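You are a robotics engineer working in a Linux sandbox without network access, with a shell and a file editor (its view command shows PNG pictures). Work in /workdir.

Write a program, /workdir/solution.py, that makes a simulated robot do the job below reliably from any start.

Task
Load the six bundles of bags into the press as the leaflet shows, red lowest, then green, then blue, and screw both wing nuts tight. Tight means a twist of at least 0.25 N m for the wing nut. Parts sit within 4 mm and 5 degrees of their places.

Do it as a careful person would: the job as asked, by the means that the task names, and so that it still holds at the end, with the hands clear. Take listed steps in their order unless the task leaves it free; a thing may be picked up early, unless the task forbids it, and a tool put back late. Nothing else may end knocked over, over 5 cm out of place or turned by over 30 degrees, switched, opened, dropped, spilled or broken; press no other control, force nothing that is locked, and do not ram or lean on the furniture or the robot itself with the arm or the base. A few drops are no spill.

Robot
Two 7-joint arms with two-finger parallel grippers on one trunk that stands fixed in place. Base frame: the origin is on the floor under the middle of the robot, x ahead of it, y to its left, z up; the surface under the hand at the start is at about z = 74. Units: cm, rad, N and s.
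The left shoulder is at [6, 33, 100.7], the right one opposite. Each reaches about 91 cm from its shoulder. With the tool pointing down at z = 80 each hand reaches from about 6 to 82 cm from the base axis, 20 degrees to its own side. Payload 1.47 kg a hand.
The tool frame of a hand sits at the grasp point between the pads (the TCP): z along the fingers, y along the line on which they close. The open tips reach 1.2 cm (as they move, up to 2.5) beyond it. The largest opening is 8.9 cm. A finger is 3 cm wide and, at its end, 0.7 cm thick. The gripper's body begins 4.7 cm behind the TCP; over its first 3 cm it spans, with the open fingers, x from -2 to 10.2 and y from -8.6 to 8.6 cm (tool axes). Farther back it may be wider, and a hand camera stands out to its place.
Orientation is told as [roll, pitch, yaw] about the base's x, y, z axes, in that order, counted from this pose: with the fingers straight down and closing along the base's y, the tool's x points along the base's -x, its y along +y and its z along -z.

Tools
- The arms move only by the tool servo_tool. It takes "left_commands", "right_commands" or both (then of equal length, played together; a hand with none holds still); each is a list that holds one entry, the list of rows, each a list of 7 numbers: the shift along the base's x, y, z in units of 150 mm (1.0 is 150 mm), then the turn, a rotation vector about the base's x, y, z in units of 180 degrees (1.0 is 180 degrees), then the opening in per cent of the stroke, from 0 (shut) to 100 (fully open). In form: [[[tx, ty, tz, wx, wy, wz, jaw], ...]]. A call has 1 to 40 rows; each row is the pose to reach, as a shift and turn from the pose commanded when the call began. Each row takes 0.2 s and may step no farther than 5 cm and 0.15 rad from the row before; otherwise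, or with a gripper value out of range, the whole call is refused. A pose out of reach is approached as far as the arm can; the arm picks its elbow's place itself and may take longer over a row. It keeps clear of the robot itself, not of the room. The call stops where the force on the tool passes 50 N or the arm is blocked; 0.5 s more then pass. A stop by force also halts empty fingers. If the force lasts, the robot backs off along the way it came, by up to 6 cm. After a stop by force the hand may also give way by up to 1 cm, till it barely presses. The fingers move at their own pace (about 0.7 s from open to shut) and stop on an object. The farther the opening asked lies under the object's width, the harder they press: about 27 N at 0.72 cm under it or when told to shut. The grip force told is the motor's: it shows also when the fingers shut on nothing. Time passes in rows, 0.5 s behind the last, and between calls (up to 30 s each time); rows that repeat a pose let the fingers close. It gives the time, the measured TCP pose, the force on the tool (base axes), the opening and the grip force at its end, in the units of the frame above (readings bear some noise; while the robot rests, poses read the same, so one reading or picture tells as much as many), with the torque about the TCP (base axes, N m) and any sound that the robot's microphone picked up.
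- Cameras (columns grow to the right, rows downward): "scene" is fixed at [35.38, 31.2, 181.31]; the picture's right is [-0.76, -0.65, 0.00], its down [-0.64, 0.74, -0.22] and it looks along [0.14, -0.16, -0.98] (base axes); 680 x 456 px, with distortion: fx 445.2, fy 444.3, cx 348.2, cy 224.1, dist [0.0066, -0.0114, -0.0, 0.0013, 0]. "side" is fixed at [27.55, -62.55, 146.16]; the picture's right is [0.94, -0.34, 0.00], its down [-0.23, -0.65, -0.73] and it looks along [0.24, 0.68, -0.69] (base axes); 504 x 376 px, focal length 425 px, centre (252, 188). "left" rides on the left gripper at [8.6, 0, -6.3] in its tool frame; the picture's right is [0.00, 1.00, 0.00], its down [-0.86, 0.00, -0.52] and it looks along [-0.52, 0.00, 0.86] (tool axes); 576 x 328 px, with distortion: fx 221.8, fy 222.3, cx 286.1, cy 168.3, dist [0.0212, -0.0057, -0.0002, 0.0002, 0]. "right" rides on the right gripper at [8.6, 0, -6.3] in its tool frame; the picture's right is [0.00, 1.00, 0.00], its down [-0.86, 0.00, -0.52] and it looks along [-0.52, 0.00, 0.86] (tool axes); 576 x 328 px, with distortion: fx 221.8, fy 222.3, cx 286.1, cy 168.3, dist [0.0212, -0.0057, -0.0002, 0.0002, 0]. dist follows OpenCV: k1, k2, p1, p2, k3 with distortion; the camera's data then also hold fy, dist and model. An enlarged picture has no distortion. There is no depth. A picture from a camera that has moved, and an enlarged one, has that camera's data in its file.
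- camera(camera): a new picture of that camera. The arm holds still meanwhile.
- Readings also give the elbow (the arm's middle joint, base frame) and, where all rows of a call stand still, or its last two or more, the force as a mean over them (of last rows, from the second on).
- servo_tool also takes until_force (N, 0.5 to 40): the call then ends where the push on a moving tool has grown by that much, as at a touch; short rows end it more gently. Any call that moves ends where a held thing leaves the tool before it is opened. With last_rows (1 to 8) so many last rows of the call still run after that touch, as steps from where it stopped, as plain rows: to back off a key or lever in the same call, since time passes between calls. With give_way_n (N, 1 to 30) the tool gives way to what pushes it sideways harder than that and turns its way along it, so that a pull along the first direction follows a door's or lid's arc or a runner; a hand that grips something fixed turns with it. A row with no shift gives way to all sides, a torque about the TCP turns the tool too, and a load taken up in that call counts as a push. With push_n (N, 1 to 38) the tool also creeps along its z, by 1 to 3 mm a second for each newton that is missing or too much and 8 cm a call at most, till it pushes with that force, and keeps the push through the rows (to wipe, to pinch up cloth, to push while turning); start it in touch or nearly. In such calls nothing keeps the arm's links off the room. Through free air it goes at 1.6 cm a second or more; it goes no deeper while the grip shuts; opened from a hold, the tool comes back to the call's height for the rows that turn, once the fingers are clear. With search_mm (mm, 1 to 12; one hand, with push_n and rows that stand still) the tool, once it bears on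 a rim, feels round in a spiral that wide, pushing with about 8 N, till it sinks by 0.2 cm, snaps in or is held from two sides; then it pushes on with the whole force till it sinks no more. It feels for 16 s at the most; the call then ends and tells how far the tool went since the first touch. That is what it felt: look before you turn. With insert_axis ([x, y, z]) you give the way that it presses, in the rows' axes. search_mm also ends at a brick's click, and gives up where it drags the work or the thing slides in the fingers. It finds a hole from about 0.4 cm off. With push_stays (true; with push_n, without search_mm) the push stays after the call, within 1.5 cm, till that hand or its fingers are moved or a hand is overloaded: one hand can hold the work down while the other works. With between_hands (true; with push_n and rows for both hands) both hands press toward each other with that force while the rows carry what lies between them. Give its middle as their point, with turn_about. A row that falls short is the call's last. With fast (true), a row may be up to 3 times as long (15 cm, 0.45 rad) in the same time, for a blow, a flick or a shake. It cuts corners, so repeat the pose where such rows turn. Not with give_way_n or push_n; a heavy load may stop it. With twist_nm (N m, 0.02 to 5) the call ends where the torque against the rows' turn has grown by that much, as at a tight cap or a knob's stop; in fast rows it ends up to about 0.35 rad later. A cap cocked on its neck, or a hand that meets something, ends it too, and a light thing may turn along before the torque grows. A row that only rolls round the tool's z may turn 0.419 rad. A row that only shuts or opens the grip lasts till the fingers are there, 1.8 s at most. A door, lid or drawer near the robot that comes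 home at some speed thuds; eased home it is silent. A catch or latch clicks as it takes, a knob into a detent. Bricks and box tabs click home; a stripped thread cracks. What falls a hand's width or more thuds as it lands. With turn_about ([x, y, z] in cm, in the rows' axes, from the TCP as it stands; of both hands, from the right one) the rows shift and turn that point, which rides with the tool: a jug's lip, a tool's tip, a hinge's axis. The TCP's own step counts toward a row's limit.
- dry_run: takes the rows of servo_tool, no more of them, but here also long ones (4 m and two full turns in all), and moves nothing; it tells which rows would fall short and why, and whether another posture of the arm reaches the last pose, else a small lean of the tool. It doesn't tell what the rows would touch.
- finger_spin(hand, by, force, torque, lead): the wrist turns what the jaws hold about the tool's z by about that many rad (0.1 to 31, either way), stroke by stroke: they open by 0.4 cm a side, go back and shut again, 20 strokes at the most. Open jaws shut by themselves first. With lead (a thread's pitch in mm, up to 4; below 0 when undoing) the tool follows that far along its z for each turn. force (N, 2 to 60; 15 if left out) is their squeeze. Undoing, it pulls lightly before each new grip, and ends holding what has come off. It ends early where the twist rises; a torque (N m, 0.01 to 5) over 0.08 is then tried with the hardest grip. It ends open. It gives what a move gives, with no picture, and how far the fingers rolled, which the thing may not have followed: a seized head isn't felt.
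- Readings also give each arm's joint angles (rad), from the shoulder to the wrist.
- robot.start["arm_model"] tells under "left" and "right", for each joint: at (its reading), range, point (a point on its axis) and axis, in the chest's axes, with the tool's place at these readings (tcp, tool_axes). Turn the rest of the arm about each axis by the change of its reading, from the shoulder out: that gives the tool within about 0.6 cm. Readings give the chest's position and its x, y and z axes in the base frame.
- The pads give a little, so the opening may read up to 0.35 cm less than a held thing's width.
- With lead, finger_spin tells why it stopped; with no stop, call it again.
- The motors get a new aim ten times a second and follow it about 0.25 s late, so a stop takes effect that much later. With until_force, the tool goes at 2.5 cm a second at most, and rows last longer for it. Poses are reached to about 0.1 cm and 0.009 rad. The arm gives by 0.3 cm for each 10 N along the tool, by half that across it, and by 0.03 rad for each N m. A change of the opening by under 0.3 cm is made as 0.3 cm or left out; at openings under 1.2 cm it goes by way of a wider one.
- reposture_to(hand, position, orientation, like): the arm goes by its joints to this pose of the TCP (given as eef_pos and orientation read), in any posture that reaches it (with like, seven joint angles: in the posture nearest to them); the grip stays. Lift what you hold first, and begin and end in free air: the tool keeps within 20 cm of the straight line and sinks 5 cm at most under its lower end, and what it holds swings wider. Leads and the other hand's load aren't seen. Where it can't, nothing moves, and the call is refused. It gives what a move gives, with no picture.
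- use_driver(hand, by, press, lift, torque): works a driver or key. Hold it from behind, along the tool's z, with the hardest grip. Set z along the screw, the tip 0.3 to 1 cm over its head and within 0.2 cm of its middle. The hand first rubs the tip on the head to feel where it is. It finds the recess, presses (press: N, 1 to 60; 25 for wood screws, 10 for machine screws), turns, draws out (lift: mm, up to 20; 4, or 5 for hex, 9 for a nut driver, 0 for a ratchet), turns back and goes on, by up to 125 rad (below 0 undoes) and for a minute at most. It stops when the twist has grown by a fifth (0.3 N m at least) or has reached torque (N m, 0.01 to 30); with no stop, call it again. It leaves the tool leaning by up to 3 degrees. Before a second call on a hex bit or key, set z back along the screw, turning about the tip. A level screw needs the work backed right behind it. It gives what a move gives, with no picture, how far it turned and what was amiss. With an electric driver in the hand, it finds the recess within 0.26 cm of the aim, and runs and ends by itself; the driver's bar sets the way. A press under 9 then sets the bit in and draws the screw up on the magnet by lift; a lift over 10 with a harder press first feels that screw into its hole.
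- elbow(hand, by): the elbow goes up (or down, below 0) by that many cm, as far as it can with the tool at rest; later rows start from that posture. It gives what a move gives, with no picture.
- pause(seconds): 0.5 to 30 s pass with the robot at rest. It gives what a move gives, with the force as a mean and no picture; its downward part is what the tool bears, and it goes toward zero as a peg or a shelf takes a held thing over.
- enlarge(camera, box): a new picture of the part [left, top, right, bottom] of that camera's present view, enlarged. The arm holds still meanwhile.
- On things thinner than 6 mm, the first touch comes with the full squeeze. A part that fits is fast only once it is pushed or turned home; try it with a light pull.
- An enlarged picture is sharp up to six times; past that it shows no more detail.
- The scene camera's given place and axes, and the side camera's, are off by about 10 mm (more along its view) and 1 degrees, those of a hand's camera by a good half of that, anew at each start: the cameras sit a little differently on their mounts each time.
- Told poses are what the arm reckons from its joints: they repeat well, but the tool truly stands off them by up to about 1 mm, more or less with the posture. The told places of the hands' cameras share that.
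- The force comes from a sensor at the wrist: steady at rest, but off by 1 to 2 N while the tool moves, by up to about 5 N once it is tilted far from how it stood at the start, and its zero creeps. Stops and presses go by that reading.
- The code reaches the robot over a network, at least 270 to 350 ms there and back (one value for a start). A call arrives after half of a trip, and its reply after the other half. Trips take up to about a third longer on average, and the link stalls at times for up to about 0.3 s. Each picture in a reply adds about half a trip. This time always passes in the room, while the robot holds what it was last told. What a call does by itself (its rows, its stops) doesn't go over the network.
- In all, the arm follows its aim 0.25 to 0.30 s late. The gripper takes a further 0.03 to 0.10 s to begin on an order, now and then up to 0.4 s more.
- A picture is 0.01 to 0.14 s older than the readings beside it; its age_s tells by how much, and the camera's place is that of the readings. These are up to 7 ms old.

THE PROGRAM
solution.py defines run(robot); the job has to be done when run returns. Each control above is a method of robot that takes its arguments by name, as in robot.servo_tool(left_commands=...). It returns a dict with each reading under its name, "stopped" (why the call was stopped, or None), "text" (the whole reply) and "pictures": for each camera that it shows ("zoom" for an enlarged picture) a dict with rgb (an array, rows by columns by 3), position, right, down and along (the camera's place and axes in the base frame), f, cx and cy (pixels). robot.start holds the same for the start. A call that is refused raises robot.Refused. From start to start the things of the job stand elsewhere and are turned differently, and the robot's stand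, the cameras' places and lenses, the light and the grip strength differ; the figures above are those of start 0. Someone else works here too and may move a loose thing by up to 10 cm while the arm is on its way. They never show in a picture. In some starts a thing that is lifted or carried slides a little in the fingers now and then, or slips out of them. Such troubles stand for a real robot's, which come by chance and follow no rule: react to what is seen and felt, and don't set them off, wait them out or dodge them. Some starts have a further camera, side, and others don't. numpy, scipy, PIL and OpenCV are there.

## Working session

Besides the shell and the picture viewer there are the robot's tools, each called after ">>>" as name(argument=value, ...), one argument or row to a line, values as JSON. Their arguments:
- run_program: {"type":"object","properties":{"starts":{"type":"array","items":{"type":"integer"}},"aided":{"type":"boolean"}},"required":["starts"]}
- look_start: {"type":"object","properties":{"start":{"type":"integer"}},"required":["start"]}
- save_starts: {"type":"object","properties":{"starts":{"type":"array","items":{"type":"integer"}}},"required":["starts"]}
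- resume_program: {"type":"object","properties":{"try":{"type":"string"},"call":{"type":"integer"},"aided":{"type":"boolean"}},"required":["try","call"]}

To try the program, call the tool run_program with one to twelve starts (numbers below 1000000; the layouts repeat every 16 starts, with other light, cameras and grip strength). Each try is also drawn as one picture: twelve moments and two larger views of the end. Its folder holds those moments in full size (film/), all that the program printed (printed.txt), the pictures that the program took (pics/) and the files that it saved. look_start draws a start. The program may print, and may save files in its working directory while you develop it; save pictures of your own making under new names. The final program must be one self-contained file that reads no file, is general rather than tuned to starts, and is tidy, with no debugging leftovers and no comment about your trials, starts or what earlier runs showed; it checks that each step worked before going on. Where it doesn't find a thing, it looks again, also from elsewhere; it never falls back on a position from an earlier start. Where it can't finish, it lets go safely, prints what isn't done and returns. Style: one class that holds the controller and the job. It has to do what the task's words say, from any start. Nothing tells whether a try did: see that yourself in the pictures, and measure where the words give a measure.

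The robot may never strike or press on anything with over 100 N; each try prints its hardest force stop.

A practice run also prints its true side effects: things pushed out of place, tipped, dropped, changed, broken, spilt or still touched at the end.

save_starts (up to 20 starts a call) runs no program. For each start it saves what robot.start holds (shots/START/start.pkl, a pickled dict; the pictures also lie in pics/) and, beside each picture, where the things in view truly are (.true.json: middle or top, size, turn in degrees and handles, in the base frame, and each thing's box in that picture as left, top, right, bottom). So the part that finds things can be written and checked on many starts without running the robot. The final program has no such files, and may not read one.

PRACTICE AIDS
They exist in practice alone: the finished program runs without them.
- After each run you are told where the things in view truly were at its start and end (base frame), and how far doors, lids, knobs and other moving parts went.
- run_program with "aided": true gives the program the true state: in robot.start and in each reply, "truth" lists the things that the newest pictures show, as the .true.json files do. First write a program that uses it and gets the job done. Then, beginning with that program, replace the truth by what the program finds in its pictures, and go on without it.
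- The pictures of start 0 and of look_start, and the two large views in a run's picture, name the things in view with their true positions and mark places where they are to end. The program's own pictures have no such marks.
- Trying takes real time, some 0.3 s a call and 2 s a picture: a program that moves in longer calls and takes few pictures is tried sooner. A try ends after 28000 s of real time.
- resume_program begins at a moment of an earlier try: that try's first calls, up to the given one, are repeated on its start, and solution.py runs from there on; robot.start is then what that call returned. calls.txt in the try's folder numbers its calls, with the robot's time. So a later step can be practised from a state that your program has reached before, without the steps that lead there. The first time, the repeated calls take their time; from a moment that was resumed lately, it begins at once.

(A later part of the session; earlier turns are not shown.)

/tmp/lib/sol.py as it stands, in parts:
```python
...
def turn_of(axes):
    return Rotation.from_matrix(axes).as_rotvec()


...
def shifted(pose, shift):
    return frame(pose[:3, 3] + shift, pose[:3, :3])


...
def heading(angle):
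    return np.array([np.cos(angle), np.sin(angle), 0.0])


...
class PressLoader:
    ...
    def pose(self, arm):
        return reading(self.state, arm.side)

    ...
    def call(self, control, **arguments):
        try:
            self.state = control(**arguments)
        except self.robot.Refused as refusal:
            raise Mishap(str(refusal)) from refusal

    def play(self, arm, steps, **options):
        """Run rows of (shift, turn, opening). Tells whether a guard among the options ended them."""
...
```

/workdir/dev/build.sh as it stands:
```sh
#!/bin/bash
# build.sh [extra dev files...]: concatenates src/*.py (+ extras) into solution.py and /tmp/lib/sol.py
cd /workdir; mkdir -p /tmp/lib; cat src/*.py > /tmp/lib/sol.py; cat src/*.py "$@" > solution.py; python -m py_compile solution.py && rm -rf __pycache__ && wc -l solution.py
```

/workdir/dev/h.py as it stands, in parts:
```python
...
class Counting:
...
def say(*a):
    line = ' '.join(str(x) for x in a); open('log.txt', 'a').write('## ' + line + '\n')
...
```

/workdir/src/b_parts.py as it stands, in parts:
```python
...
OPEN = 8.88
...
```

View /tmp/v.png

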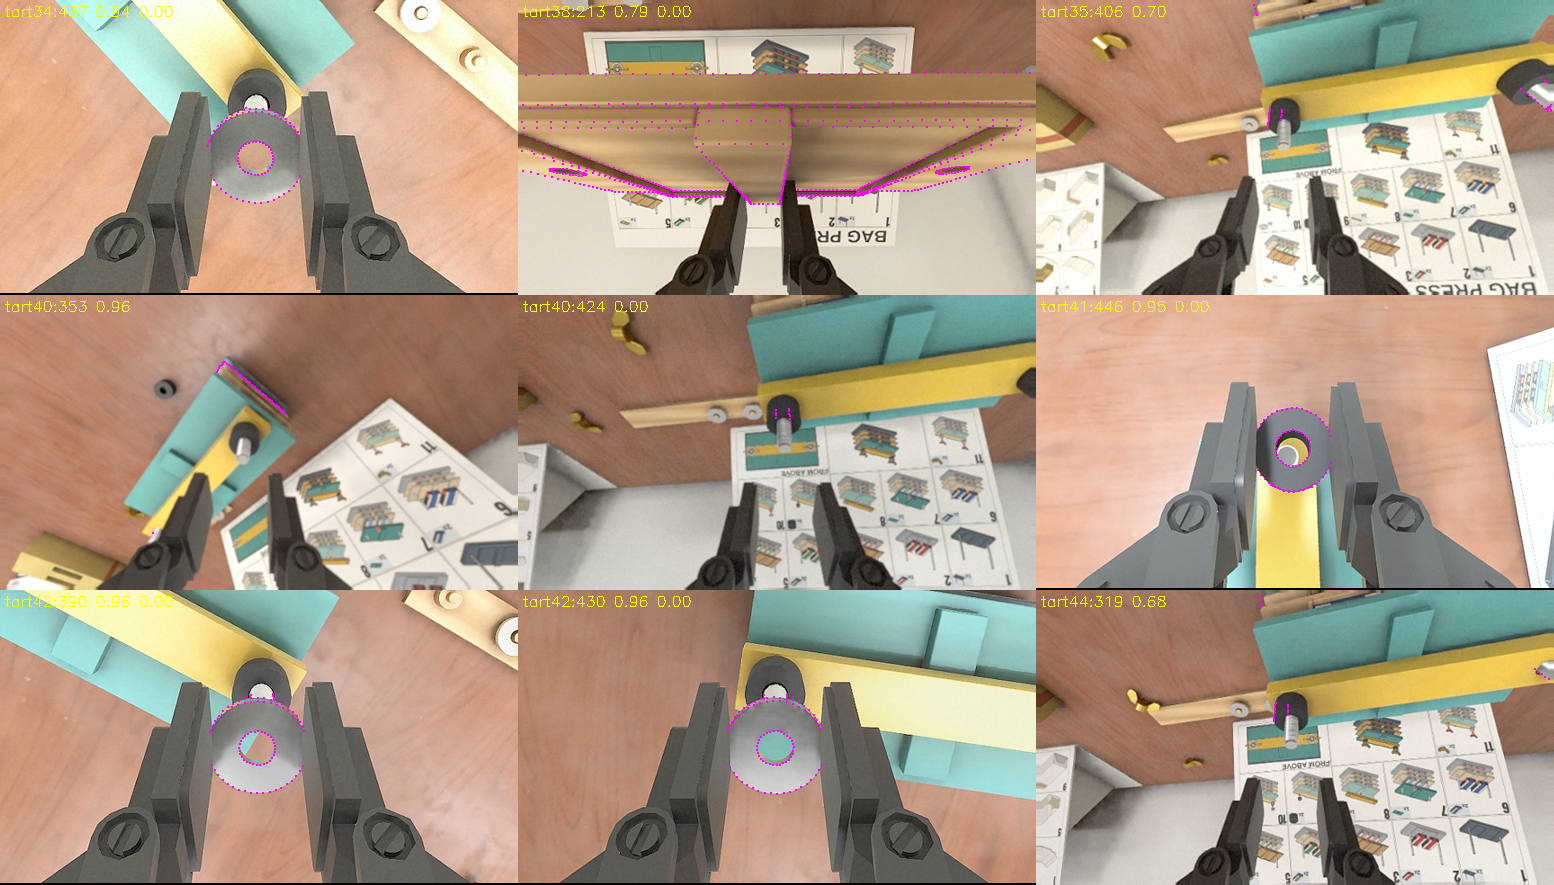

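```bash
cd /workdir; cat > dev/st1.py <<'EOF'
import sys,re,glob
for f in sorted(glob.glob(f'/workdir/runs/{sys.argv[1]}_start*/log.txt')):
    L=open(f).read().split('\n'); out=[]; hs=[]; name=None; n=0; fits=[]
    for l in L:
        if l[:1].isdigit(): n=int(l.split()[0])
        m=re.match(r'## fit ([a-z ]+) sup (\S+) n (\d+) moved (\[.*?\]) (\[.*?\])(?: vs truth (\[.*?\]))?',l)
        if m and not hs: fits=(fits+[m.groups()])[-2:]
        if l.startswith('## height'): hs.append(l.split()[-1]); last=n
        if hs and (l.startswith('## seat') or l.startswith('## MISHAP') or l.startswith('## dump')):
            if len(hs)>1 or 'MISHAP' in l: print(f.split('/')[-2][4:],last,fits[0][0],' '.join(hs),'|',re.sub(' +',' ',f'{fits[0][1]} {fits[0][5]} | {fits[1][0]} {fits[1][1]} n{fits[1][2]} {fits[1][5]} {fits[1][4]}'),l[3:50] if 'MISHAP' in l else '')
            else: out.append(fits[0][0][:4])
            hs=[]
    print('   first try:',len(out))
EOF
python dev/st1.py 020 | cut -c1-230
```

```text
start32 211 board 8.98 -0.04 | 0.96 [-0.22 -0.03 -0.01] | bed 0.87 n757 [-0.12 -0.08 0.06] [-0.1 -0.1 -0.5] 
start32 254 green bundle 0.16 -0.09 | 0.97 [ 0.06 0.02 -0.06] | board 0.90 n353 [0.04 0.06 0.03] [ 0. 0. -0.3] 
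start32 437 beam 5.61 5.58 5.57 5.61 5.53 5.67 5.51 5.61 5.43 5.62 5.61 | 0.96 [-0.12 0.12 -0.11] | bed 0.94 n17 [-0.09 0.07 0.07] [ 0. -0. 0.4] MISHAP the beam does not go down to its place
start32 476 beam 0.6 0.86 1.66 2.41 3.16 3.85 4.65 5.36 5.61 5.62 5.63 | 0.96 [-0.07 0.12 -0. ] | bed 1.00 n17 [-0.09 0.06 0.06] [ 0. -0. 0.4] MISHAP the beam does not go down to its place
start32 530 beam 5.63 5.56 5.65 5.61 5.63 5.63 5.58 5.6 5.59 1.39 0.88 1.66 2.32 3.01 3.69 -0.04 | 0.97 [-0.07 0.18 -0.1 ] | bed 0.90 n20 [ 0.04 -0.01 0.05] [-0. -0. 0.1] 
   first try: 14
start34 332 top board 2.9 -0.03 | 0.97 [-0.06 -0.09 0.01] | bed 0.81 n246 [-0.02 -0.13 0.08] [-0. -0.1 0.2] 
start34 363 beam 5.53 0.51 0.63 -0.04 | 0.97 [-0.02 -0.08 -0.05] | bed 0.89 n98 [-0.06 -0.15 0.04] [ 0. -0. 0.1] 
   first try: 13
start35 136 board 8.79 0.09 | 0.90 [-0.04 -0.09 -0.1 ] | bed 0.84 n603 [ 0.04 -0.04 -0.01] [0.1 0.2 0.1] 
start35 343 beam 5.62 0.01 | 0.98 [ 0.01 -0.03 -0.12] | bed 0.92 n106 [ 0.09 -0.02 0.02] [-0. 0. -0.5] 
start35 378 buffer 0.5 0.8 1.28 1.3 0.4 | 0.86 [-0.17 -0.01 -0.15] | bed 0.88 n65 [0.05 0.01 0.05] [-0. 0. -0.] 
start35 402 buffer 0.04 | 0.95 [ 0.1 -0.06 -0.1 ] | bed 0.87 n61 [0.03 0.05 0.07] [ 0. -0. -0.1] MISHAP the press is not where it was
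   first try: 10
start36 149 board 13.84 -0.06 | 0.93 [ 0. 0.07 -0.04] | bed 0.81 n584 [0.05 0.12 0.04] [ 0.1 -0. 0.2] 
start36 282 board 5.99 5.99 -0.03 | 0.84 [0.12 0.08 0. ] | bed 0.83 n158 [0.07 0.19 0.07] [ 0. 0. -0.3] 
start36 332 blue bundle 0.21 -0.04 | 0.94 [ 0.1 0.04 -0.05] | board 0.86 n618 [0.1 0.02 0.02] [ 0.2 -0. 0.3] 
start36 406 beam 0.44 0.69 1.25 1.17 1.27 1.06 1.34 1.03 1.15 1.76 1.96 | 0.96 [ 0.14 0.01 -0.01] | bed 0.90 n102 [0.02 0.06 0.06] [ 0. -0. -0.] MISHAP the beam does not go down to its place
start36 520 washer 1.43 0.02 | 0.93 [ 0.04 0.12 -0.13] | bed 0.97 n67 [0.07 0.05 0.05] [-0. 0. -0.1] 
   first try: 12
   first try: 0
start38 121 red bundle 0.18 -0.1 | 0.94 [ 0.02 0.04 -0.07] | bed 0.89 n385 [0.04 0.14 0.02] [ 0.3 -0.2 -0.3] 
start38 146 board 13.85 -0.03 | 0.88 [-0.02 -0.02 0.02] | bed 0.93 n437 [0.09 0.01 0.1 ] [ 0. -0.2 -0.4] 
   first try: 5
   first try: 6
start40 157 board 8.98 -0.03 | 0.88 [-0.06 0.05 -0.03] | bed 0.67 n675 [ 0.06 -0.01 0.11] [ 0.1 -0.1 -0.1] 
start40 298 top board 2.93 0.01 | 0.95 [-0.04 0. 0.03] | bed 0.78 n246 [ 0.02 -0.02 0.11] [ 0. -0. -0.2] 
start40 349 buffer 1.32 1.32 0.25 | 0.71 [ 0.14 -0.2 -0.24] | bed 0.84 n68 [ 0.07 -0.01 0.03] [ 0. -0. -0.] MISHAP the press is not where it was
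start40 420 buffer -0.03 | 0.79 [ 0.12 -0.02 -0.08] | bed 0.85 n54 [ 0.03 -0.03 0.08] [-0. -0. -0.1] MISHAP the press is not where it was
   first try: 10
start41 151 board 13.94 14.07 13.75 13.89 13.81 13.83 13.85 13.77 13.84 13.85 -0.06 | 0.82 [ 0.06 0.06 -0.02] | bed 0.75 n242 [-0.02 0.21 0.08] [ 0.2 0.3 -0.9] 
start41 376 top board 7.86 -0.06 | 0.98 [-0.07 0.12 -0.04] | bed 0.89 n244 [ 0.01 -0.04 0.1 ] [ 0. -0.1 -0.5] 
start41 401 beam 5.51 -0.04 | 0.96 [-0.1 -0.06 -0.01] | bed 0.89 n97 [ 0.04 -0.08 0.05] [0.1 0. 0.1] 
   first try: 11
start42 123 board 8.98 -0.03 | 0.94 [-0. 0.07 0.02] | bed 0.86 n722 [ 0.01 -0.03 0.05] [ 0.2 0. -0.3] 
start42 289 top board 2.96 2.99 3.62 2.86 3.39 3.12 2.97 3.18 2.62 2.96 3.63 | 0.86 [-0.05 0.09 -0.1 ] | bed 0.86 n248 [-0.06 0. 0.03] [ 0. 0. -0.2] MISHAP the top board does not go down to its pl
start42 323 beam 0.46 -0.04 | 0.99 [-0.06 0.05 -0.07] | bed 0.88 n102 [ 0.05 -0.03 0.05] [0.1 0. 0. ] 
start42 480 washer 1.42 1.4 1.42 1.43 1.41 1.42 1.4 1.41 1.4 1.4 1.42 | 0.93 [ 0.02 0.06 -0.03] | bed 0.98 n47 [-0.1 -0.55 0.07] [-0. 0. -0.] MISHAP the washer does not go down to its place
   first try: 13
start44 122 board 8.86 0.06 | 0.93 [-0.02 0.03 -0.03] | bed 0.90 n662 [ 0.05 -0. 0.08] [ 0.1 -0.2 -0.1] 
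start44 218 blue bundle 0.21 -0.05 | 0.98 [ 0.08 -0.03 -0.08] | board 0.97 n359 [-0.01 0.08 -0.03] [0.1 0. 0.3] 
start44 290 beam 0.66 -0.06 | 0.99 [-0.02 0.05 0.02] | bed 0.96 n84 [0.04 0. 0.06] [0.1 0. 0.2] 
start44 315 buffer 0.01 | 0.90 [ 0.23 0.04 -0.05] | bed 0.83 n52 [0.09 0.06 0.03] [ 0. -0. -0.1] MISHAP the press is not where it was
start44 365 buffer 0.27 | 0.86 [ 0.24 -0.05 -0.12] | bed 0.85 n54 [0.12 0.05 0.05] [ 0. -0. 0.] MISHAP the press is not where it was
   first try: 8
start47 409 buffer 1.5 1.38 1.49 1.47 1.36 1.47 1.41 1.48 1.44 0.07 | 0.81 [-0.13 0.18 -0.25] | bed 0.61 n145 [0.35 0.07 0.04] [ 0.3 -0.1 -0.7] 
   first try: 10
```

```bash
cd /workdir; f(){ W=150 dev/lg 020_start$1 $2 $3 | grep -v "^##" | sed 's/{until_force: 2.5}/F/; s/ t=[0-9.]*//; s/ gap.* g=[0-9.]*//'; echo; }; f 32 207 211; f 32 443 458; f 36 374 394; f 42 257 272; f 34 353 363
```

```text
207 l p=[63.4 10.78 98.2 ] F=[-0.3 0.2 -1.3] T=[-0.04 -0.03 0. ]
208 F l p=[63.41 10.8 90.68] F=[-0.1 0.6 0.5] T=[-0.14 -0.05 0.02] TOUCH r17
209 l p=[63.36 10.79 91.35] F=[-0.2 0.1 -1.1] T=[-0.02 -0.02 0. ]
210 l p=[63.36 10.81 91.42] F=[-0.1 0. -1. ] T=[ 0. -0.01 0. ]
211 F l p=[63.35 10.89 81.66] F=[-0.6 0.1 0.6] T=[-0.07 0. -0.02] TOUCH r20

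443 l p=[59.28 13.35 97.57] F=[-0.1 0.1 -2.7] T=[0.06 0.01 0. ]
444 camera {camera: left}
445 l p=[62.99 13.78 97.47] F=[-0.4 -0.1 -2.6] T=[ 0.08 -0.03 0. ]
446 F l p=[63.07 13.79 89.89] F=[ 0.2 0.1 -2.5] T=[ 0. 0. -0.02] TOUCH r17
447 l p=[63.09 13.78 90.61] F=[-0.2 0.2 -2.8] T=[ 0.05 0.02 -0.02]
448 l p=[63.06 13.84 90.65] F=[ 1.4 -0.2 -2.4] T=[ 0.09 -0.01 -0.08]
449 F l p=[63.02 13.85 90.15] F=[ 1.1 0.1 -3.2] T=[ 0.07 -0.03 -0.07] TOUCH r3
450 l p=[63.01 13.84 90.88] F=[ 3.1 0.3 -3.6] T=[ 0.04 -0.03 -0.18]
451 l p=[63.05 13.77 90.95] F=[ 2.7 1.8 -2.3] T=[ 0.07 0. -0.24]
452 F l p=[63.04 13.77 90.95] F=[ 1.2 2. -2.5] T=[ 0.05 0.01 -0.08] TOUCH r2
453 l p=[63.06 13.78 91.48] F=[ 4.5 2.2 -4.5] T=[ 0.07 -0.01 -0.26]
454 l p=[63.06 13.75 91.79] F=[ 0.5 0.6 -3.3] T=[ 0.1 0.01 -0.05]
455 F l p=[63.08 13.74 91.7 ] F=[ 0.3 0. -2.8] T=[ 0.09 0. -0.01] TOUCH r2
456 l p=[63.07 13.76 92.35] F=[-0.2 -0.1 -2.9] T=[0.09 0. 0. ]
457 l p=[63. 13.78 92.52] F=[ 5.1 -0.1 -2.9] T=[ 0.09 -0.03 -0.29]
458 F l p=[63.01 13.86 92.45] F=[ 3. 0.1 -2.7] T=[ 0.09 -0.02 -0.18] TOUCH r2

374 camera {camera: left}
375 l p=[61.2 4.87 97.92] F=[ 0.6 -0.2 -2.4] T=[ 0.08 0.06 -0.05]
376 F l p=[61.26 4.81 90.13] F=[ 0.5 -0.2 -2.1] T=[ 0.11 0.04 -0.03] TOUCH r17
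377 l p=[61.3 4.8 90.89] F=[ 0.7 -0.5 -2.8] T=[ 0.11 0.09 -0.06]
378 l p=[61.16 4.94 90.91] F=[ 1.3 -0.4 -3. ] T=[0.09 0.04 0. ]
379 F l p=[61.18 4.85 90.38] F=[ 1. -0.5 -2.8] T=[ 0.1 0.11 -0.05] TOUCH r3
380 l p=[61.17 4.87 91.11] F=[ 1. -0.4 -2.5] T=[ 0.1 0.12 -0.07]
381 l p=[61.22 4.79 91.01] F=[ 0.5 -0.4 -2.2] T=[ 0.12 0.04 -0.04]
382 F l p=[61.25 4.78 90.94] F=[ 0.7 -0.4 -2.9] T=[ 0.08 0.09 -0.05] TOUCH r2
383 l p=[61.22 4.78 91.61] F=[ 1. -0.8 -2.8] T=[ 0.15 0.13 -0.07]
384 l p=[61.27 4.97 91.66] F=[ 0.8 -0.7 -2.7] T=[ 0.13 0.1 -0.06]
385 F l p=[61.31 4.93 90.86] F=[ 1.1 -0.6 -2.9] T=[ 0.11 0.14 -0.07] TOUCH r4
386 l p=[61.33 4.96 91.66] F=[ 0.9 -0.8 -2.9] T=[ 0.11 0.15 -0.05]
387 l p=[61.13 4.87 91.62] F=[ 3.4 0.4 -2.2] T=[ 0.1 0.07 -0.15]
388 F l p=[61.14 4.83 90.96] F=[ 4.9 -1.4 -4.1] T=[ 0.11 0.01 -0.12] TOUCH r3
389 l p=[61.15 4.83 91.69] F=[ 5.8 -0.8 -3.7] T=[ 0.05 0.03 -0.17]
390 l p=[61.3 4.73 91.74] F=[ 0.6 -0.4 -2.6] T=[ 0.15 0.08 -0.05]
391 F l p=[61.34 4.74 90.75] F=[ 1. -0.2 -1.6] T=[ 0.06 0.1 -0.06] TOUCH r4
392 l p=[61.33 4.73 91.47] F=[ 1. -0.3 -2.1] T=[ 0.15 0.12 -0.07]
393 l p=[61.2 4.97 91.49] F=[ 2.9 -2.1 -1.9] T=[ 0.17 0.04 -0.22]
394 F l p=[61.16 4.97 91.03] F=[ 2.8 -2.6 -3. ] T=[ 0. 0.02 -0.26] TOUCH r3

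257 camera {camera: left}
258 l p=[63.53 2.94 99.13] F=[-0.3 -0.3 -2.4] T=[ 0.02 -0.06 -0.02]
259 F l p=[63.59 2.87 91.53] F=[ 0. 0.1 -2.2] T=[-0.04 -0.02 -0.04] TOUCH r18
260 l p=[63.56 2.88 92.27] F=[-0.7 0.2 -2.3] T=[-0.04 -0.12 -0.03]
261 l p=[63.46 2.94 92.22] F=[-0.4 0.4 -2.1] T=[-0.07 -0.06 -0.04]
262 F l p=[63.42 2.95 91.56] F=[-0.5 0.1 -1.9] T=[-0.07 -0.12 -0.06] TOUCH r3
263 l p=[63.42 3.01 92.2 ] F=[-0.1 0. -2.3] T=[-0.02 -0.05 -0.03]
264 l p=[63.53 2.82 92.22] F=[-1.3 2.2 -2.4] T=[ 0. -0.1 0.01]
265 F l p=[63.56 2.81 92.19] F=[-0.4 1.1 -1.6] T=[ 0.06 -0.03 -0.01] TOUCH r3
266 l p=[63.54 2.84 92.86] F=[-0.5 3.3 -2.3] T=[ 0. -0.07 -0.05]
267 l p=[63.53 2.83 92.9 ] F=[-0.5 0.5 -2.1] T=[ 0. -0.04 -0.04]
268 F l p=[63.59 2.96 91.43] F=[-0.2 0.1 -2.3] T=[-0.03 -0.03 -0.03] TOUCH r5
269 l p=[63.6 2.96 92.12] F=[-0.4 0.1 -2.2] T=[-0.03 -0.07 -0.02]
270 l p=[63.44 2.89 92.16] F=[ 1.5 0.9 -2. ] T=[-0.02 -0.11 -0.19]
271 F l p=[63.41 2.83 91.96] F=[ 0.3 0.7 -2.4] T=[-0.05 -0.12 -0.02] TOUCH r3
272 l p=[63.38 2.85 92.74] F=[ 1.6 -0.2 -2.1] T=[-0.05 -0.15 -0.05]

353 l p=[63.87 15.34 97.53] F=[ 0.2 -0.1 -2.5] T=[ 0.02 0.03 -0.05]
354 F l p=[63.87 15.34 94.85] F=[ 0.1 0.2 -2.8] T=[-0.01 0.01 -0.04] TOUCH r8
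355 l p=[63.9 15.34 95.55] F=[ 0.2 -0.1 -2.5] T=[ 0.03 0.03 -0.05]
356 l p=[63.81 15.39 95.54] F=[-0.1 -0.3 -2.7] T=[ 0.06 -0.02 -0.05]
357 F l p=[63.8 15.42 89.83] F=[ 0.6 -0.1 -2.8] T=[ 0.03 0.03 -0.02] TOUCH r13
358 l p=[63.77 15.41 90.53] F=[-0.1 -0.1 -2.4] T=[ 0.03 -0.01 -0.05]
359 l p=[63.73 15.45 90.57] F=[ 1.6 -0.4 -2.4] T=[ 0.04 -0.02 -0.18]
360 F l p=[63.76 15.51 89.95] F=[ 1.2 -0.4 -2.6] T=[ 0.08 -0.03 0.02] TOUCH r3
361 l p=[63.73 15.44 90.7 ] F=[ 0.1 -0.3 -2.8] T=[ 0.04 -0.01 -0.05]
362 l p=[63.76 15.32 90.7 ] F=[ 0. -0.1 -2.7] T=[ 0.03 0. -0.05]
363 F l p=[63.89 15.3 89.28] F=[ 0. 0. -2.4] T=[ 0.03 -0.01 -0.04] TOUCH r3
```

```bash
cd /workdir; cat > dev/k1.py <<'EOF'

def run(robot):
    P = PressLoader(Counting(robot, robot.start, 0)); arm = P.arms[0]
    P.call(P.robot.reposture_to, hand='left', position=[55, 20, 108], orientation=[0, 0, 2.6], like=[0.3, 0.4, 0, 1.6, 0, 1.1, 0.5])
    P.play(arm, [(np.zeros(3), np.zeros(3), OPEN)] * 2)
    cmd = P.pose(arm)
    def go(tag, shift, pace, **o):
        nonlocal cmd
        shift = np.array(shift, float); n = int(np.linalg.norm(shift) / pace) + 1
        P.play(arm, [(shift * s, np.zeros(3), OPEN) for s in np.r_[np.arange(1, n + 1) / n, [] if o else [1, 1]]], **o)
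        cmd = shifted(cmd, shift); m = P.pose(arm)
        say(tag, (m - cmd)[:3, 3], np.degrees(turn_of(m[:3, :3] @ cmd[:3, :3].T)))
    for k in range(4):
        d = heading(1.3 * k) * 6
        go('lateral', d, 2); go('down   ', (0, 0, -1.9), 1); go('slow   ', (0, 0, -1.2), 0.12, until_force=2.5)
        go('down F ', (0, 0, -3.6), 0.5, until_force=2.5); go('slow   ', (0, 0, -1.2), 0.12, until_force=2.5); go('still  ', (0, 0, 0), 1)
        go('nudge  ', (0.05, 0, 0), 1); go('nudge  ', (0, 0.05, 0), 1)
        go('back   ', -d + (-0.05, -0.05, 7.9), 3)
EOF
dev/build.sh dev/h.py dev/k1.py
```

```text
1860 solution.py
```

>>> run_program(
  starts=[1],
  aided=true,
)

```text
start 1: the program ran to its end; ended at 80 s after 38 calls; force stops 0; side effects: none; picture: runs/021_start1/film.png
truly, at the start (base frame, cm): press bed middle [64.5, 4.2, 83.1], turned -90.0 degrees; red banded bundle middle [62.0, 36.4, 75.1], turned -85.0 degrees; red banded bundle middle [84.5, -28.6, 75.1], turned 66.0 degrees; press board middle [42.2, 35.5, 74.8], turned 129.0 degrees; green banded bundle middle [74.7, 8.0, 75.1], turned -178.0 degrees; green banded bundle middle [64.5, 26.4, 75.1], turned -8.0 degrees; press board middle [37.5, -16.9, 74.8], turned -48.0 degrees; blue banded bundle middle [63.2, 44.2, 75.1], turned 90.0 degrees; blue banded bundle middle [63.2, -34.2, 75.1], turned -96.0 degrees; top board middle [42.7, 14.1, 75.1], turned 12.0 degrees; press beam middle [74.1, 28.3, 74.8], turned -89.0 degrees; rubber buffer middle [47.5, 0.2, 74.9], turned 123.0 degrees; rubber buffer middle [62.3, -21.2, 74.9], turned 19.0 degrees; washer middle [74.9, -10.3, 75.9], turned -91.0 degrees; washer middle [74.7, -16.3, 75.9], turned -91.0 degrees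; wing nut middle [54.7, -10.6, 74.9], turned 112.0 degrees
truly, at the end (base frame, cm): press bed middle [64.5, 4.2, 83.1], turned -90.0 degrees; red banded bundle middle [62.0, 36.4, 75.1], turned -85.0 degrees; red banded bundle middle [84.5, -28.6, 75.1], turned 66.0 degrees; press board middle [42.2, 35.5, 74.8], turned 129.0 degrees; green banded bundle middle [74.7, 8.0, 75.1], turned -178.0 degrees; green banded bundle middle [64.5, 26.4, 75.1], turned -8.0 degrees; press board middle [37.5, -16.9, 74.8], turned -48.0 degrees; blue banded bundle middle [63.2, 44.2, 75.1], turned 90.0 degrees; blue banded bundle middle [63.2, -34.2, 75.1], turned -96.0 degrees; top board middle [42.7, 14.1, 75.1], turned 12.0 degrees; press beam middle [74.1, 28.3, 74.8], turned -89.0 degrees; rubber buffer middle [47.5, 0.2, 74.9], turned 123.0 degrees; rubber buffer middle [62.3, -21.2, 74.9], turned 19.0 degrees; washer middle [74.9, -10.3, 75.9], turned -91.0 degrees; washer middle [74.7, -16.3, 75.9], turned -91.0 degrees; wing nut middle [54.7, -10.6, 74.9], turned 112.0 degrees
```

```bash
cd /workdir; grep "^##" runs/021_start1/log.txt
```

```text
## lateral [ 0.01  0.04 -0.04] [0. 0. 0.]
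## down    [ 0.02  0.04 -0.03] [0. 0. 0.]
## slow    [0.05 0.06 0.03] [0. 0. 0.]
## down F  [0.05 0.05 0.  ] [ 0.03  0.05 -0.  ]
## slow    [ 0.02  0.01 -0.02] [0. 0. 0.]
## still   [ 0.02  0.   -0.02] [0. 0. 0.]
## nudge   [-0.03  0.   -0.02] [0. 0. 0.]
## nudge   [ 0.03  0.05 -0.02] [0. 0. 0.]
## back    [ 0.02  0.02 -0.06] [0. 0. 0.]
## lateral [ 0.02  0.06 -0.02] [0. 0. 0.]
## down    [0.04 0.07 0.02] [0. 0. 0.]
## slow    [0.03 0.06 0.01] [0. 0. 0.]
## down F  [0.05 0.04 0.01] [0. 0. 0.]
## slow    [ 0.06  0.04 -0.04] [0. 0. 0.]
## still   [ 0.05  0.04 -0.02] [0. 0. 0.]
## nudge   [-0.    0.04 -0.02] [0. 0. 0.]
## nudge   [-0.   -0.01 -0.02] [0. 0. 0.]
## back    [-0.04  0.04 -0.02] [0. 0. 0.]
## lateral [0.   0.04 0.01] [0. 0. 0.]
## down    [-0.02  0.06  0.  ] [0. 0. 0.]
## slow    [0.04 0.05 0.02] [0. 0. 0.]
## down F  [ 0.   -0.02 -0.04] [0. 0. 0.]
## slow    [-0.02  0.05 -0.01] [0. 0. 0.]
## still   [-0.02  0.05  0.01] [0. 0. 0.]
## nudge   [-0.07  0.05  0.  ] [0. 0. 0.]
## nudge   [ 0.    0.06 -0.02] [0. 0. 0.]
## back    [0.03 0.03 0.03] [0. 0. 0.]
## lateral [ 0.04  0.11 -0.04] [0. 0. 0.]
## down    [-0.    0.07  0.01] [0. 0. 0.]
## slow    [0.06 0.05 0.  ] [ 0.03  0.05 -0.  ]
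## down F  [-0.03 -0.03 -0.05] [ 0.03  0.05 -0.  ]
## slow    [ 0.01  0.01 -0.05] [ 0.03  0.05 -0.  ]
## still   [ 0.01  0.01 -0.03] [0. 0. 0.]
## nudge   [-0.04  0.01 -0.03] [0. 0. 0.]
## nudge   [ 0.05  0.05 -0.02] [0. 0. 0.]
## back    [-0.03  0.07 -0.03] [0. 0. 0.]
```

```bash
cd /workdir/dev; cat > mc1.py <<'EOF'
import numpy as np
r=np.random.default_rng(1)
def rods(e): return np.array([[e[0],e[1]+e[2]],[e[0],e[1]-e[2]]])
def sim(step,yaw,relief,tip,sig,cap):
    out=[]
    while len(out)<3000:
        e=r.normal(0,1,3)*sig*np.array([1,1,.7]); m=np.linalg.norm(rods(e),axis=1).max()
        if not (m>0.19 if tip else 0.1<m<0.19): continue
        c=e.copy()
        for t in range(1,21):
            a=c+np.r_[step*min(cap,np.sqrt(t))*np.array([np.cos(2.4*t),np.sin(2.4*t)]),yaw*(0,1,-1)[t%3]]
            if not tip and relief:
                p=rods(a+r.normal(0,.03,3)*(1,1,.3)); n=np.linalg.norm(p,axis=1)[:,None]
                f=-p/n*np.maximum(0,n-.19)*60+r.normal(0,.15,(2,2))
                if np.abs(f).max()>0.6:
                    ease=lambda x: relief*np.tanh(x/.7)+x/70
                    d=ease(f[:,1]); a=c=a+np.array([ease(f[:,0].sum()),d.mean(),(d[0]-d[1])/2])
            if np.linalg.norm(rods(a+r.normal(0,.03,3)*(1,1,.3)),axis=1).max()<(0.19 if tip else 0.1): break
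        out.append(t)
    out=np.array(out); return f'mean {out.mean():.1f} >8: {(out>8).mean():.3f} >14: {(out>14).mean():.3f}'
for step,yaw,rel,cap in [(.05,0,0,9),(.05,.04,0,2),(.08,.04,0,1),(.05,.03,.08,2),(.08,.04,.08,1),(.1,.05,.08,1),(.1,.05,.1,1),(.13,.05,.1,1),(.13,0,.1,1),(.16,0,.12,1)]: print('shoulder',step,yaw,rel,cap,sim(step,yaw,rel,0,.08,cap))
for step,yaw,cap in [(.08,0,9),(.08,.06,9),(.11,.08,2.5),(.11,.05,2.2),(.15,.08,1.5),(.15,.05,1.5)]: print('tip',step,yaw,cap,sim(step,yaw,0,1,.11,cap))
EOF
python mc1.py
```

```text
shoulder 0.05 0 0 9 mean 7.7 >8: 0.299 >14: 0.238
shoulder 0.05 0.04 0 2 mean 6.8 >8: 0.301 >14: 0.132
shoulder 0.08 0.04 0 1 mean 6.8 >8: 0.300 >14: 0.130
shoulder 0.05 0.03 0.08 2 mean 3.4 >8: 0.050 >14: 0.008
shoulder 0.08 0.04 0.08 1 mean 3.3 >8: 0.052 >14: 0.005
shoulder 0.1 0.05 0.08 1 mean 3.2 >8: 0.045 >14: 0.005
shoulder 0.1 0.05 0.1 1 mean 3.0 >8: 0.040 >14: 0.004
shoulder 0.13 0.05 0.1 1 mean 2.9 >8: 0.029 >14: 0.004
shoulder 0.13 0 0.1 1 mean 2.5 >8: 0.022 >14: 0.003
shoulder 0.16 0 0.12 1 mean 2.5 >8: 0.018 >14: 0.002
tip 0.08 0 9 mean 5.7 >8: 0.185 >14: 0.125
tip 0.08 0.06 9 mean 5.8 >8: 0.210 >14: 0.118
tip 0.11 0.08 2.5 mean 6.1 >8: 0.251 >14: 0.124
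tip 0.11 0.05 2.2 mean 6.0 >8: 0.231 >14: 0.132
tip 0.15 0.08 1.5 mean 5.8 >8: 0.234 >14: 0.087
tip 0.15 0.05 1.5 mean 6.2 >8: 0.230 >14: 0.130
```

```bash
cd /workdir; W=175 dev/lg 020_start32 535 680 | grep -v "^## fit buffer sup 0.[0-5]" | sed 's/ T=\[[^]]*\]//; s/{until_force: 2.5}/F/; s/ t=[0-9.]*//' | grep -v "reposture\|camera\|enlarge" | head -150
```

```text
535 l p=[ 59.25 13.33 103.99] F=[0. 0. 0.] gap=3.57 g=0.1
## dump 535 advance beam
536 l p=[ 59.26 13.34 103.98] F=[0. 0. 0.] gap=3.84 g=0.1
538 l p=[41.99 -4.01 84.93] F=[ 0. 0.1 -0.2] gap=3.84 g=0.0
## fit buffer sup 1.00 n 126 moved [ 0.09 0.18 -0.01] [-0. 0. -0.] vs truth [-0.11 0.08 -0.01] yaw 94.4/97.0
540 l p=[42.16 -3.82 84.81] F=[ 0.1 -0.1 0. ] gap=3.84 g=0.0
541 F l p=[42.1 -3.86 76.89] F=[-0.3 -0.1 0.1] gap=3.84 g=0.1
## fit buffer sup 0.99 n 126 moved [ 0.06 -0.01 0. ] [-0. 0. 0.] vs truth [-0.05 0.06 -0.01] yaw 94.4/97.0
543 l p=[42.05 -3.81 76.9 ] F=[ 0.2 -0.2 0. ] gap=2.48 g=7.7
## fit buffer sup 0.81 n 108 moved [-0. 0.11 -0.1 ] [ 0. -0. 0.] vs truth [-0.01 0.13 -0.11] yaw 94.4/97.0
545 l p=[42.04 -3.79 79.89] F=[ 0.1 -0.3 -0.2] gap=2.48 g=8.3
546 l p=[42.04 -3.83 84.91] F=[ 0. -0.2 -0.3] gap=2.48 g=8.3
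547 l p=[ 41.95 -3.99 103.96] F=[-0.2 -0.1 -0.3] gap=2.48 g=7.5
## fit buffer sup 0.92 n 107 moved [-0.02 0.03 -0.02] [0. 0. 0.] vs truth [-0.11 0.14 -0.1 ] yaw 134.6/137.0
## fit bed sup 0.64 n 121 moved [-0.33 0.53 0.18] [ 0. -0.2 2. ] vs truth [-0.23 0.5 0.23] yaw 96.4/-85.0
550 l p=[62.84 19.71 97.63] F=[ 0. -0.1 -0.1] gap=2.48 g=7.8
## fit buffer sup 0.79 n 108 moved [-0.04 0.03 -0.04] [0.4 0.3 0. ] vs truth [-0.17 0.22 -0.13] yaw 134.6/137.0
## fit bed sup 0.89 n 64 moved [-0.14 0.05 0.02] [-0. 0. 0.3] vs truth [-0.04 0.01 0.07] yaw 94.7/-85.0
552 l p=[62.65 19.61 95.77] F=[ 0.1 -0.3 -0.1] gap=2.48 g=7.8
553 F l p=[62.61 19.62 93.7 ] F=[-0.2 0. 0.1] gap=2.58 g=13.2
## height 0.01
554 l p=[62.71 19.57 93.68] F=[-0.1 -0.1 0. ] gap=3.23 g=0.0
555 l p=[62.7 19.58 95.72] F=[ 0.2 0.2 -0.2] gap=3.23 g=0.0
556 l p=[62.65 19.59 97.68] F=[ 0.1 0.2 -0.2] gap=3.23 g=0.0
## fit bed sup 0.83 n 59 moved [-0.21 -0.64 -0. ] [ 0. -0.1 1.5] vs truth [-0.11 -0.68 0.05] yaw 95.9/-85.0
## fit buffer sup 0.90 n 73 moved [ 0.26 0.76 -0.02] [-0.3 0. 0. ] vs truth [-0.06 -0.06 -0.01] yaw 135.9/142.0
## seat buffer 0.9 73 [ 0.26 0.76 -0.02] 0.3
## MISHAP the buffer is not in its seat
558 pause {seconds: 1.0} r p=[ 29.99 -38.01 110.01] F=[ 0.5 0.1 -0.6] gap=5.61 g=0.1
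559 l p=[ 62.82 19.57 104.01] F=[0. 0. 0.1] gap=3.23 g=0.1
## dump 559 recover 
560 l p=[ 62.82 19.57 104. ] F=[ 0.1 -0.1 0. ] gap=3.84 g=0.1
562 l p=[36.23 19.93 85.2 ] F=[0. 0.6 0.4] gap=3.84 g=0.0
## fit buffer sup 0.99 n 126 moved [ 0.04 -0.01 -0.01] [-0.1 0. -0. ] vs truth [-0.16 -0.01 -0.01] yaw 94.4/-109.0
564 l p=[36.25 19.92 85.21] F=[-0.1 0.4 0.4] gap=3.84 g=0.0
565 F l p=[36.28 19.82 77.26] F=[-0.1 0.6 0.5] gap=3.84 g=0.0
## fit buffer sup 0.98 n 126 moved [0.03 0.06 0.03] [-0.1 0. -0. ] vs truth [-0.14 0.05 0.02] yaw 94.4/-109.0
567 l p=[36.28 19.82 77.28] F=[-0.1 0.9 0.5] gap=2.45 g=8.5
## fit buffer sup 0.79 n 108 moved [-0.02 -0.02 -0.02] [ 0. -0.1 0. ] vs truth [-0.06 0.13 0.02] yaw 94.4/-108.0
569 l p=[36.25 19.82 80.28] F=[-0.1 0.7 0.4] gap=2.45 g=8.5
570 l p=[36.24 19.9 85.23] F=[0.1 0.6 0.2] gap=2.45 g=8.9
571 l p=[ 36.23 19.88 103.95] F=[0. 0.6 0.1] gap=2.45 g=8.6
## fit buffer sup 0.86 n 97 moved [ 0.07 0.03 -0.04] [-0. -0.2 0. ] vs truth [ 0.15 -0.12 -0.03] yaw -45.6/116.0
## fit bed sup 0.87 n 120 moved [-0.24 0.01 0.03] [-0. 0. -0.5] vs truth [-0.13 -0.03 0.08] yaw 93.9/-85.0
574 l p=[62.37 19.68 97.94] F=[-0.1 -0.2 -0.8] gap=2.41 g=7.8
## fit buffer sup 0.73 n 106 moved [-0.07 -0.02 0.02] [-0.2 -0.1 0. ] vs truth [ 0.09 -0.13 -0.03] yaw -45.5/116.0
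## fit bed sup 0.83 n 52 moved [-0.13 0.03 0. ] [ 0. -0. 0.2] vs truth [-0.03 -0. 0.05] yaw 94.6/-85.0
576 l p=[62.36 19.69 96.11] F=[ 0. -0.1 -0.5] gap=2.41 g=8.1
577 F l p=[62.36 19.59 93.95] F=[-0.2 -0.2 -0.4] gap=2.55 g=11.4
## height -0.03
578 l p=[62.36 19.59 93.96] F=[-0.1 -0.1 -0.3] gap=3.2 g=0.0
579 l p=[62.35 19.61 95.96] F=[-0.1 -0.2 -0.7] gap=3.2 g=0.0
580 l p=[62.38 19.56 98.02] F=[-0.1 -0.3 -0.5] gap=3.2 g=0.1
## fit bed sup 0.56 n 16 moved [-0.12 -0.1 0. ] [ 0. -0. -0.3] vs truth [-0.02 -0.13 0.05] yaw 94.1/-85.0
## seat buffer 0.44 93 [-0.05 0.21 -0.02] 0.4
## MISHAP the buffer is not in its seat
582 pause {seconds: 1.0} r p=[ 29.99 -38.01 110.01] F=[ 0.3 0.1 -0.4] gap=5.61 g=0.0
583 l p=[ 62.56 19.63 103.97] F=[-0.2 -0.4 -0.8] gap=3.2 g=0.3
584 l p=[ 62.56 19.63 103.93] F=[-0.2 -0.2 -0.7] gap=8.84 g=0.1
588 r p=[ 29.99 -38.01 110. ] F=[ 0.5 0.2 -0.5] gap=8.87 g=0.1
## fit buffer sup 0.71 n 42 moved [-0.15 -0.7 0. ] [-0. -0. 0.] vs truth [ 4.36 1.45 -14.1 ] yaw 0.0/142.0
## fit buffer sup 0.66 n 107 moved [0.57 0.61 0. ] [ 0. -0. -6.2] vs truth [ -4.18 -17.74 -13.7 ] yaw 118.8/142.0
## fit buffer sup 0.68 n 76 moved [0.81 0.87 0.01] [0. 0. 2.9] vs truth [ -4.44 -10.48 -13.69] yaw 127.9/142.0
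## fit buffer sup 0.76 n 21 moved [0.88 0.07 0.01] [-0. 0. -0.] vs truth [ -3.87 -10.02 -14.09] yaw -0.0/142.0
## fit buffer sup 0.66 n 127 moved [-0.08 0.39 -0. ] [-0. 0. -0.] vs truth [ -6.58 -5.21 -14.1 ] yaw -0.0/142.0
## fit buffer sup 0.79 n 61 moved [0.81 0.46 0. ] [ 0. -0. 1.6] vs truth [ -4.43 -9.88 -13.7 ] yaw 126.6/142.0
## fit buffer sup 0.75 n 119 moved [ 0.2 0.33 -0. ] [ 0. -0. 8.8] vs truth [ -5.79 -1.52 -13.7 ] yaw 133.8/142.0
## fit buffer sup 0.62 n 107 moved [ 0.71 -0.14 0.01] [ 0. -0. -0.3] vs truth [ -3.79 -18.73 -13.69] yaw 74.7/142.0
## fit buffer sup 0.62 n 99 moved [0.46 0.04 0.01] [0. 0. 1.3] vs truth [ -5.28 -2.05 -13.69] yaw 126.3/142.0
## fit buffer sup 0.74 n 85 moved [0.55 0.02 0.01] [ 0. -0. 0.5] vs truth [ -4.45 -12.32 -13.69] yaw 125.5/142.0
## fit buffer sup 0.63 n 90 moved [0.46 0.28 0.01] [-0. 0. 2.2] vs truth [ -5.03 -5.57 -13.69] yaw 127.2/142.0
## fit buffer sup 0.88 n 49 moved [-0.07 0.29 0. ] [0. 0. 0.] vs truth [ 3.44 -19.06 -14.1 ] yaw 0.0/142.0
## fit buffer sup 0.72 n 69 moved [-0.59 1.1 0.02] [-0. -0. -3.4] vs truth [ -2.58 -19.25 -13.68] yaw 31.6/142.0
## fit buffer sup 0.68 n 90 moved [0.27 0.32 0.01] [ 0. 0. -1.6] vs truth [ 4.02 -19.53 -13.69] yaw 163.4/142.0
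## fit buffer sup 0.64 n 118 moved [-0.57 0.21 0. ] [ 0. -0. 9.] vs truth [ 0.68 -19.89 -13.7 ] yaw 44.0/142.0
## fit buffer sup 0.62 n 123 moved [0.05 0.05 0. ] [ 0. 0. -0.] vs truth [ 4.81 -20.55 -14.1 ] yaw -0.0/142.0
## fit buffer sup 0.75 n 111 moved [0.28 0.29 0.01] [-0. -0. -8.] vs truth [ -2.97 -19.81 -13.69] yaw -3.0/142.0
## fit buffer sup 0.79 n 128 moved [ 0.25 -0.17 0. ] [-0. 0. 5.4] vs truth [ 5. -20.02 -13.7 ] yaw 40.4/142.0
## fit buffer sup 0.65 n 109 moved [-0.41 0.61 0. ] [ 0. 0. -0.4] vs truth [ 1.6 -19.48 -13.7 ] yaw 34.6/142.0
## fit buffer sup 0.73 n 70 moved [-0.03 1.28 0.02] [-0. -0. 5.5] vs truth [ -0.78 -19.07 -13.68] yaw 40.5/142.0
## fit buffer sup 0.68 n 93 moved [0.39 0.1 0.01] [-0. -0. 7.2] vs truth [ -5.11 -5.49 -13.69] yaw 132.2/142.0
## dump 622 recover 
624 l p=[ 33.9 33.74 105.02] F=[ 0. -0.4 -0.6] gap=3.77 g=0.1
626 l p=[63.12 20.65 99.39] F=[ 0.1 -0.1 0.1] gap=3.77 g=0.1
## fit buffer sup 0.72 n 102 moved [-0.49 -0.73 0.01] [ 0. -0. 0.] vs truth [-0.09 -0.13 -0. ] yaw 134.4/142.0
628 l p=[62.66 19.9 99.36] F=[ 0.3 0. -0.1] gap=3.77 g=0.1
629 F l p=[62.67 19.87 91.27] F=[ 0.1 -0.1 0.3] gap=3.77 g=0.0
## fit buffer sup 0.69 n 102 moved [-0.02 0. 0. ] [-0. -0.1 -0. ] vs truth [-0.11 -0.13 -0. ] yaw 134.4/142.0
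631 l p=[62.67 19.89 91.32] F=[ 0.1 -0.2 0.3] gap=2.55 g=10.2
## MISHAP the buffer cant be made out in the fingers
633 pause {seconds: 1.0} r p=[ 29.99 -37.94 110. ] F=[ 0.9 0.3 -0.3] gap=8.87 g=0.1
634 l p=[62.71 19.84 99.27] F=[ 0. 0. -0.1] gap=2.55 g=10.7
635 l p=[ 63.09 20.75 104.06] F=[0. 0. 0.1] gap=2.55 g=10.9
## dump 635 recover 
## MISHAP the buffer cant be made out in the fingers
638 pause {seconds: 1.0} r p=[ 30.03 -37.93 109.99] F=[ 0.8 0.1 -0.2] gap=8.87 g=0.2
## dump 638 recover 
## fit buffer sup 0.72 n 108 moved [-0.18 -0.24 -0.45] [-5.3 21.3 -0.1] vs truth [-0.33 -0.37 -2.28] yaw -103.9/-111.0
## MISHAP the buffer has shifted in the fingers
641 pause {seconds: 1.0} r p=[ 30.03 -37.93 109.99] F=[ 0.7 0.2 -0.2] gap=8.87 g=0.1
## dump 641 recover 
642 {until_force: 8} l p=[ 62.14 20.6 102.65] F=[-0.2 -0.2 -0.3] gap=2.52 g=9.8
643 {until_force: 8} l p=[ 61.76 21.02 101.68] F=[ 0. -0.2 -0.4] gap=2.52 g=9.6
644 {until_force: 8} l p=[ 61.69 21.22 101.44] F=[-0.1 -0.3 0.2] gap=2.52 g=10.2
645 {until_force: 8} l p=[ 61.63 20.84 101.6 ] F=[-0.2 -0.2 0. ] gap=2.52 g=9.8
646 {until_force: 8} l p=[ 62.22 20.8 102.4 ] F=[ 0.1 -0.3 -0.3] gap=2.52 g=10.1
647 {until_force: 8} l p=[ 62.94 20.64 104.04] F=[ 0.4 -0.2 -0.2] gap=2.52 g=9.9
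## fit buffer sup 0.89 n 114 moved [ 0.12 0.27 -0.29] [ 1.7 -0.6 -0. ] vs truth [-0.1 -0.3 -2.48] yaw 154.2/151.0
## fit bed sup 0.80 n 128 moved [-0.11 -0.2 -0.12] [ 0.1 -0. 0.1] vs truth [-0.01 -0.24 -0.07] yaw 94.5/-85.0
649 l p=[62.86 20.43 98.37] F=[ 0.3 -0.4 -0.4] gap=2.52 g=9.5
## fit buffer sup 0.78 n 115 moved [-0.01 0.14 -0.08] [ 0.6 -0.3 -0. ] vs truth [-0.1 -0.25 -2.5 ] yaw 154.3/151.0
## fit bed sup 0.87 n 68 moved [-0.17 -0.16 0.02] [ 0. -0. -0.1] vs truth [-0.07 -0.19 0.07] yaw 94.3/-85.0
651 l p=[62.74 20.22 96.59] F=[ 0.3 -0.4 -0.3] gap=2.52 g=10.0
652 F l p=[62.76 20.18 94.52] F=[ 0.2 -0.2 0. ] gap=2.52 g=9.7
## height 0.04
653 l p=[62.75 20.18 94.45] F=[ 0.1 0. -0.1] gap=3.16 g=0.1
654 l p=[62.75 20.14 96.48] F=[ 0.3 -0.3 -0.3] gap=3.16 g=0.1
655 l p=[62.75 20.17 98.49] F=[ 0.3 -0.4 -0.3] gap=3.16 g=0.0
## fit bed sup 0.74 n 78 moved [-0.17 0.01 -0.07] [ 0. -0. -0.4] vs truth [-0.07 -0.03 -0.02] yaw 94.0/-85.0
## fit buffer sup 0.94 n 105 moved [-0.02 0. 0.1 ] [ 0.2 -0.2 -0. ] vs truth [-0.01 -0.14 0.03] yaw 154.0/142.0
## seat buffer 0.94 105 [-0.02 0. 0.1 ] 0.3
657 l p=[ 62.99 20.62 104.01] F=[ 0.6 -0.4 0. ] gap=3.16 g=0.1
## dump 657 advance buffer
## MISHAP a buffer is missing
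658 pause {seconds: 1.0} r p=[ 30.03 -37.93 109.99] F=[ 0.6 0.2 -0.5] gap=8.87 g=0.0
659 l p=[ 62.99 20.61 104. ] F=[ 0.6 -0.2 0. ] gap=8.87 g=0.0
## fit buffer sup 0.61 n 128 moved [-0.33 1.19 0.01] [-0. 0. -5.6] vs truth [ 29.18 35.45 -11.49] yaw 169.4/-96.0
## fit buffer sup 0.92 n 53 moved [-0.21 -0.58 0. ] [ 0. 0. -0.] vs truth [ -7.95 3.43 -11.9 ] yaw -0.0/-96.0
## fit buffer sup 0.62 n 101 moved [-0.12 -0.51 0. ] [0. 0. 0.6] vs truth [ -7.37 4.49 -11.5 ] yaw 35.6/-96.0
## fit buffer sup 0.64 n 25 moved [-0.3 -0.23 0. ] [0. 0. 3.8] vs truth [ -8.05 5.92 -13.7 ] yaw 148.8/142.0
## fit buffer sup 0.65 n 60 moved [ 0.07 -0.34 0. ] [-0. 0. 0.] vs truth [ 1.57 4.66 -11.9 ] yaw 0.0/-96.0
## fit buffer sup 0.84 n 56 moved [ 0.5 -1.18 0. ] [ 0. -0. -10.5] vs truth [ -2.49 4.07 -11.5 ] yaw 24.5/-96.0
## fit buffer sup 0.60 n 101 moved [0.74 0.55 0.01] [-0. -0. -7.1] vs truth [ -7.01 -14.44 -11.49] yaw 117.9/-96.0
## fit buffer sup 0.64 n 114 moved [0.22 0.49 0. ] [ 0. -0. 5.7] vs truth [ -7.77 -11.01 -11.5 ] yaw 130.7/-96.0
## fit buffer sup 0.67 n 99 moved [ 0.47 -0.13 0. ] [-0. 0. 3.] vs truth [ -8.28 -0.62 -11.5 ] yaw 128.0/-96.0
## fit buffer sup 0.60 n 60 moved [0.99 0.53 0.01] [-0. 0. 2.6] vs truth [ -7.51 -3.72 -11.49] yaw 127.6/-96.0
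```

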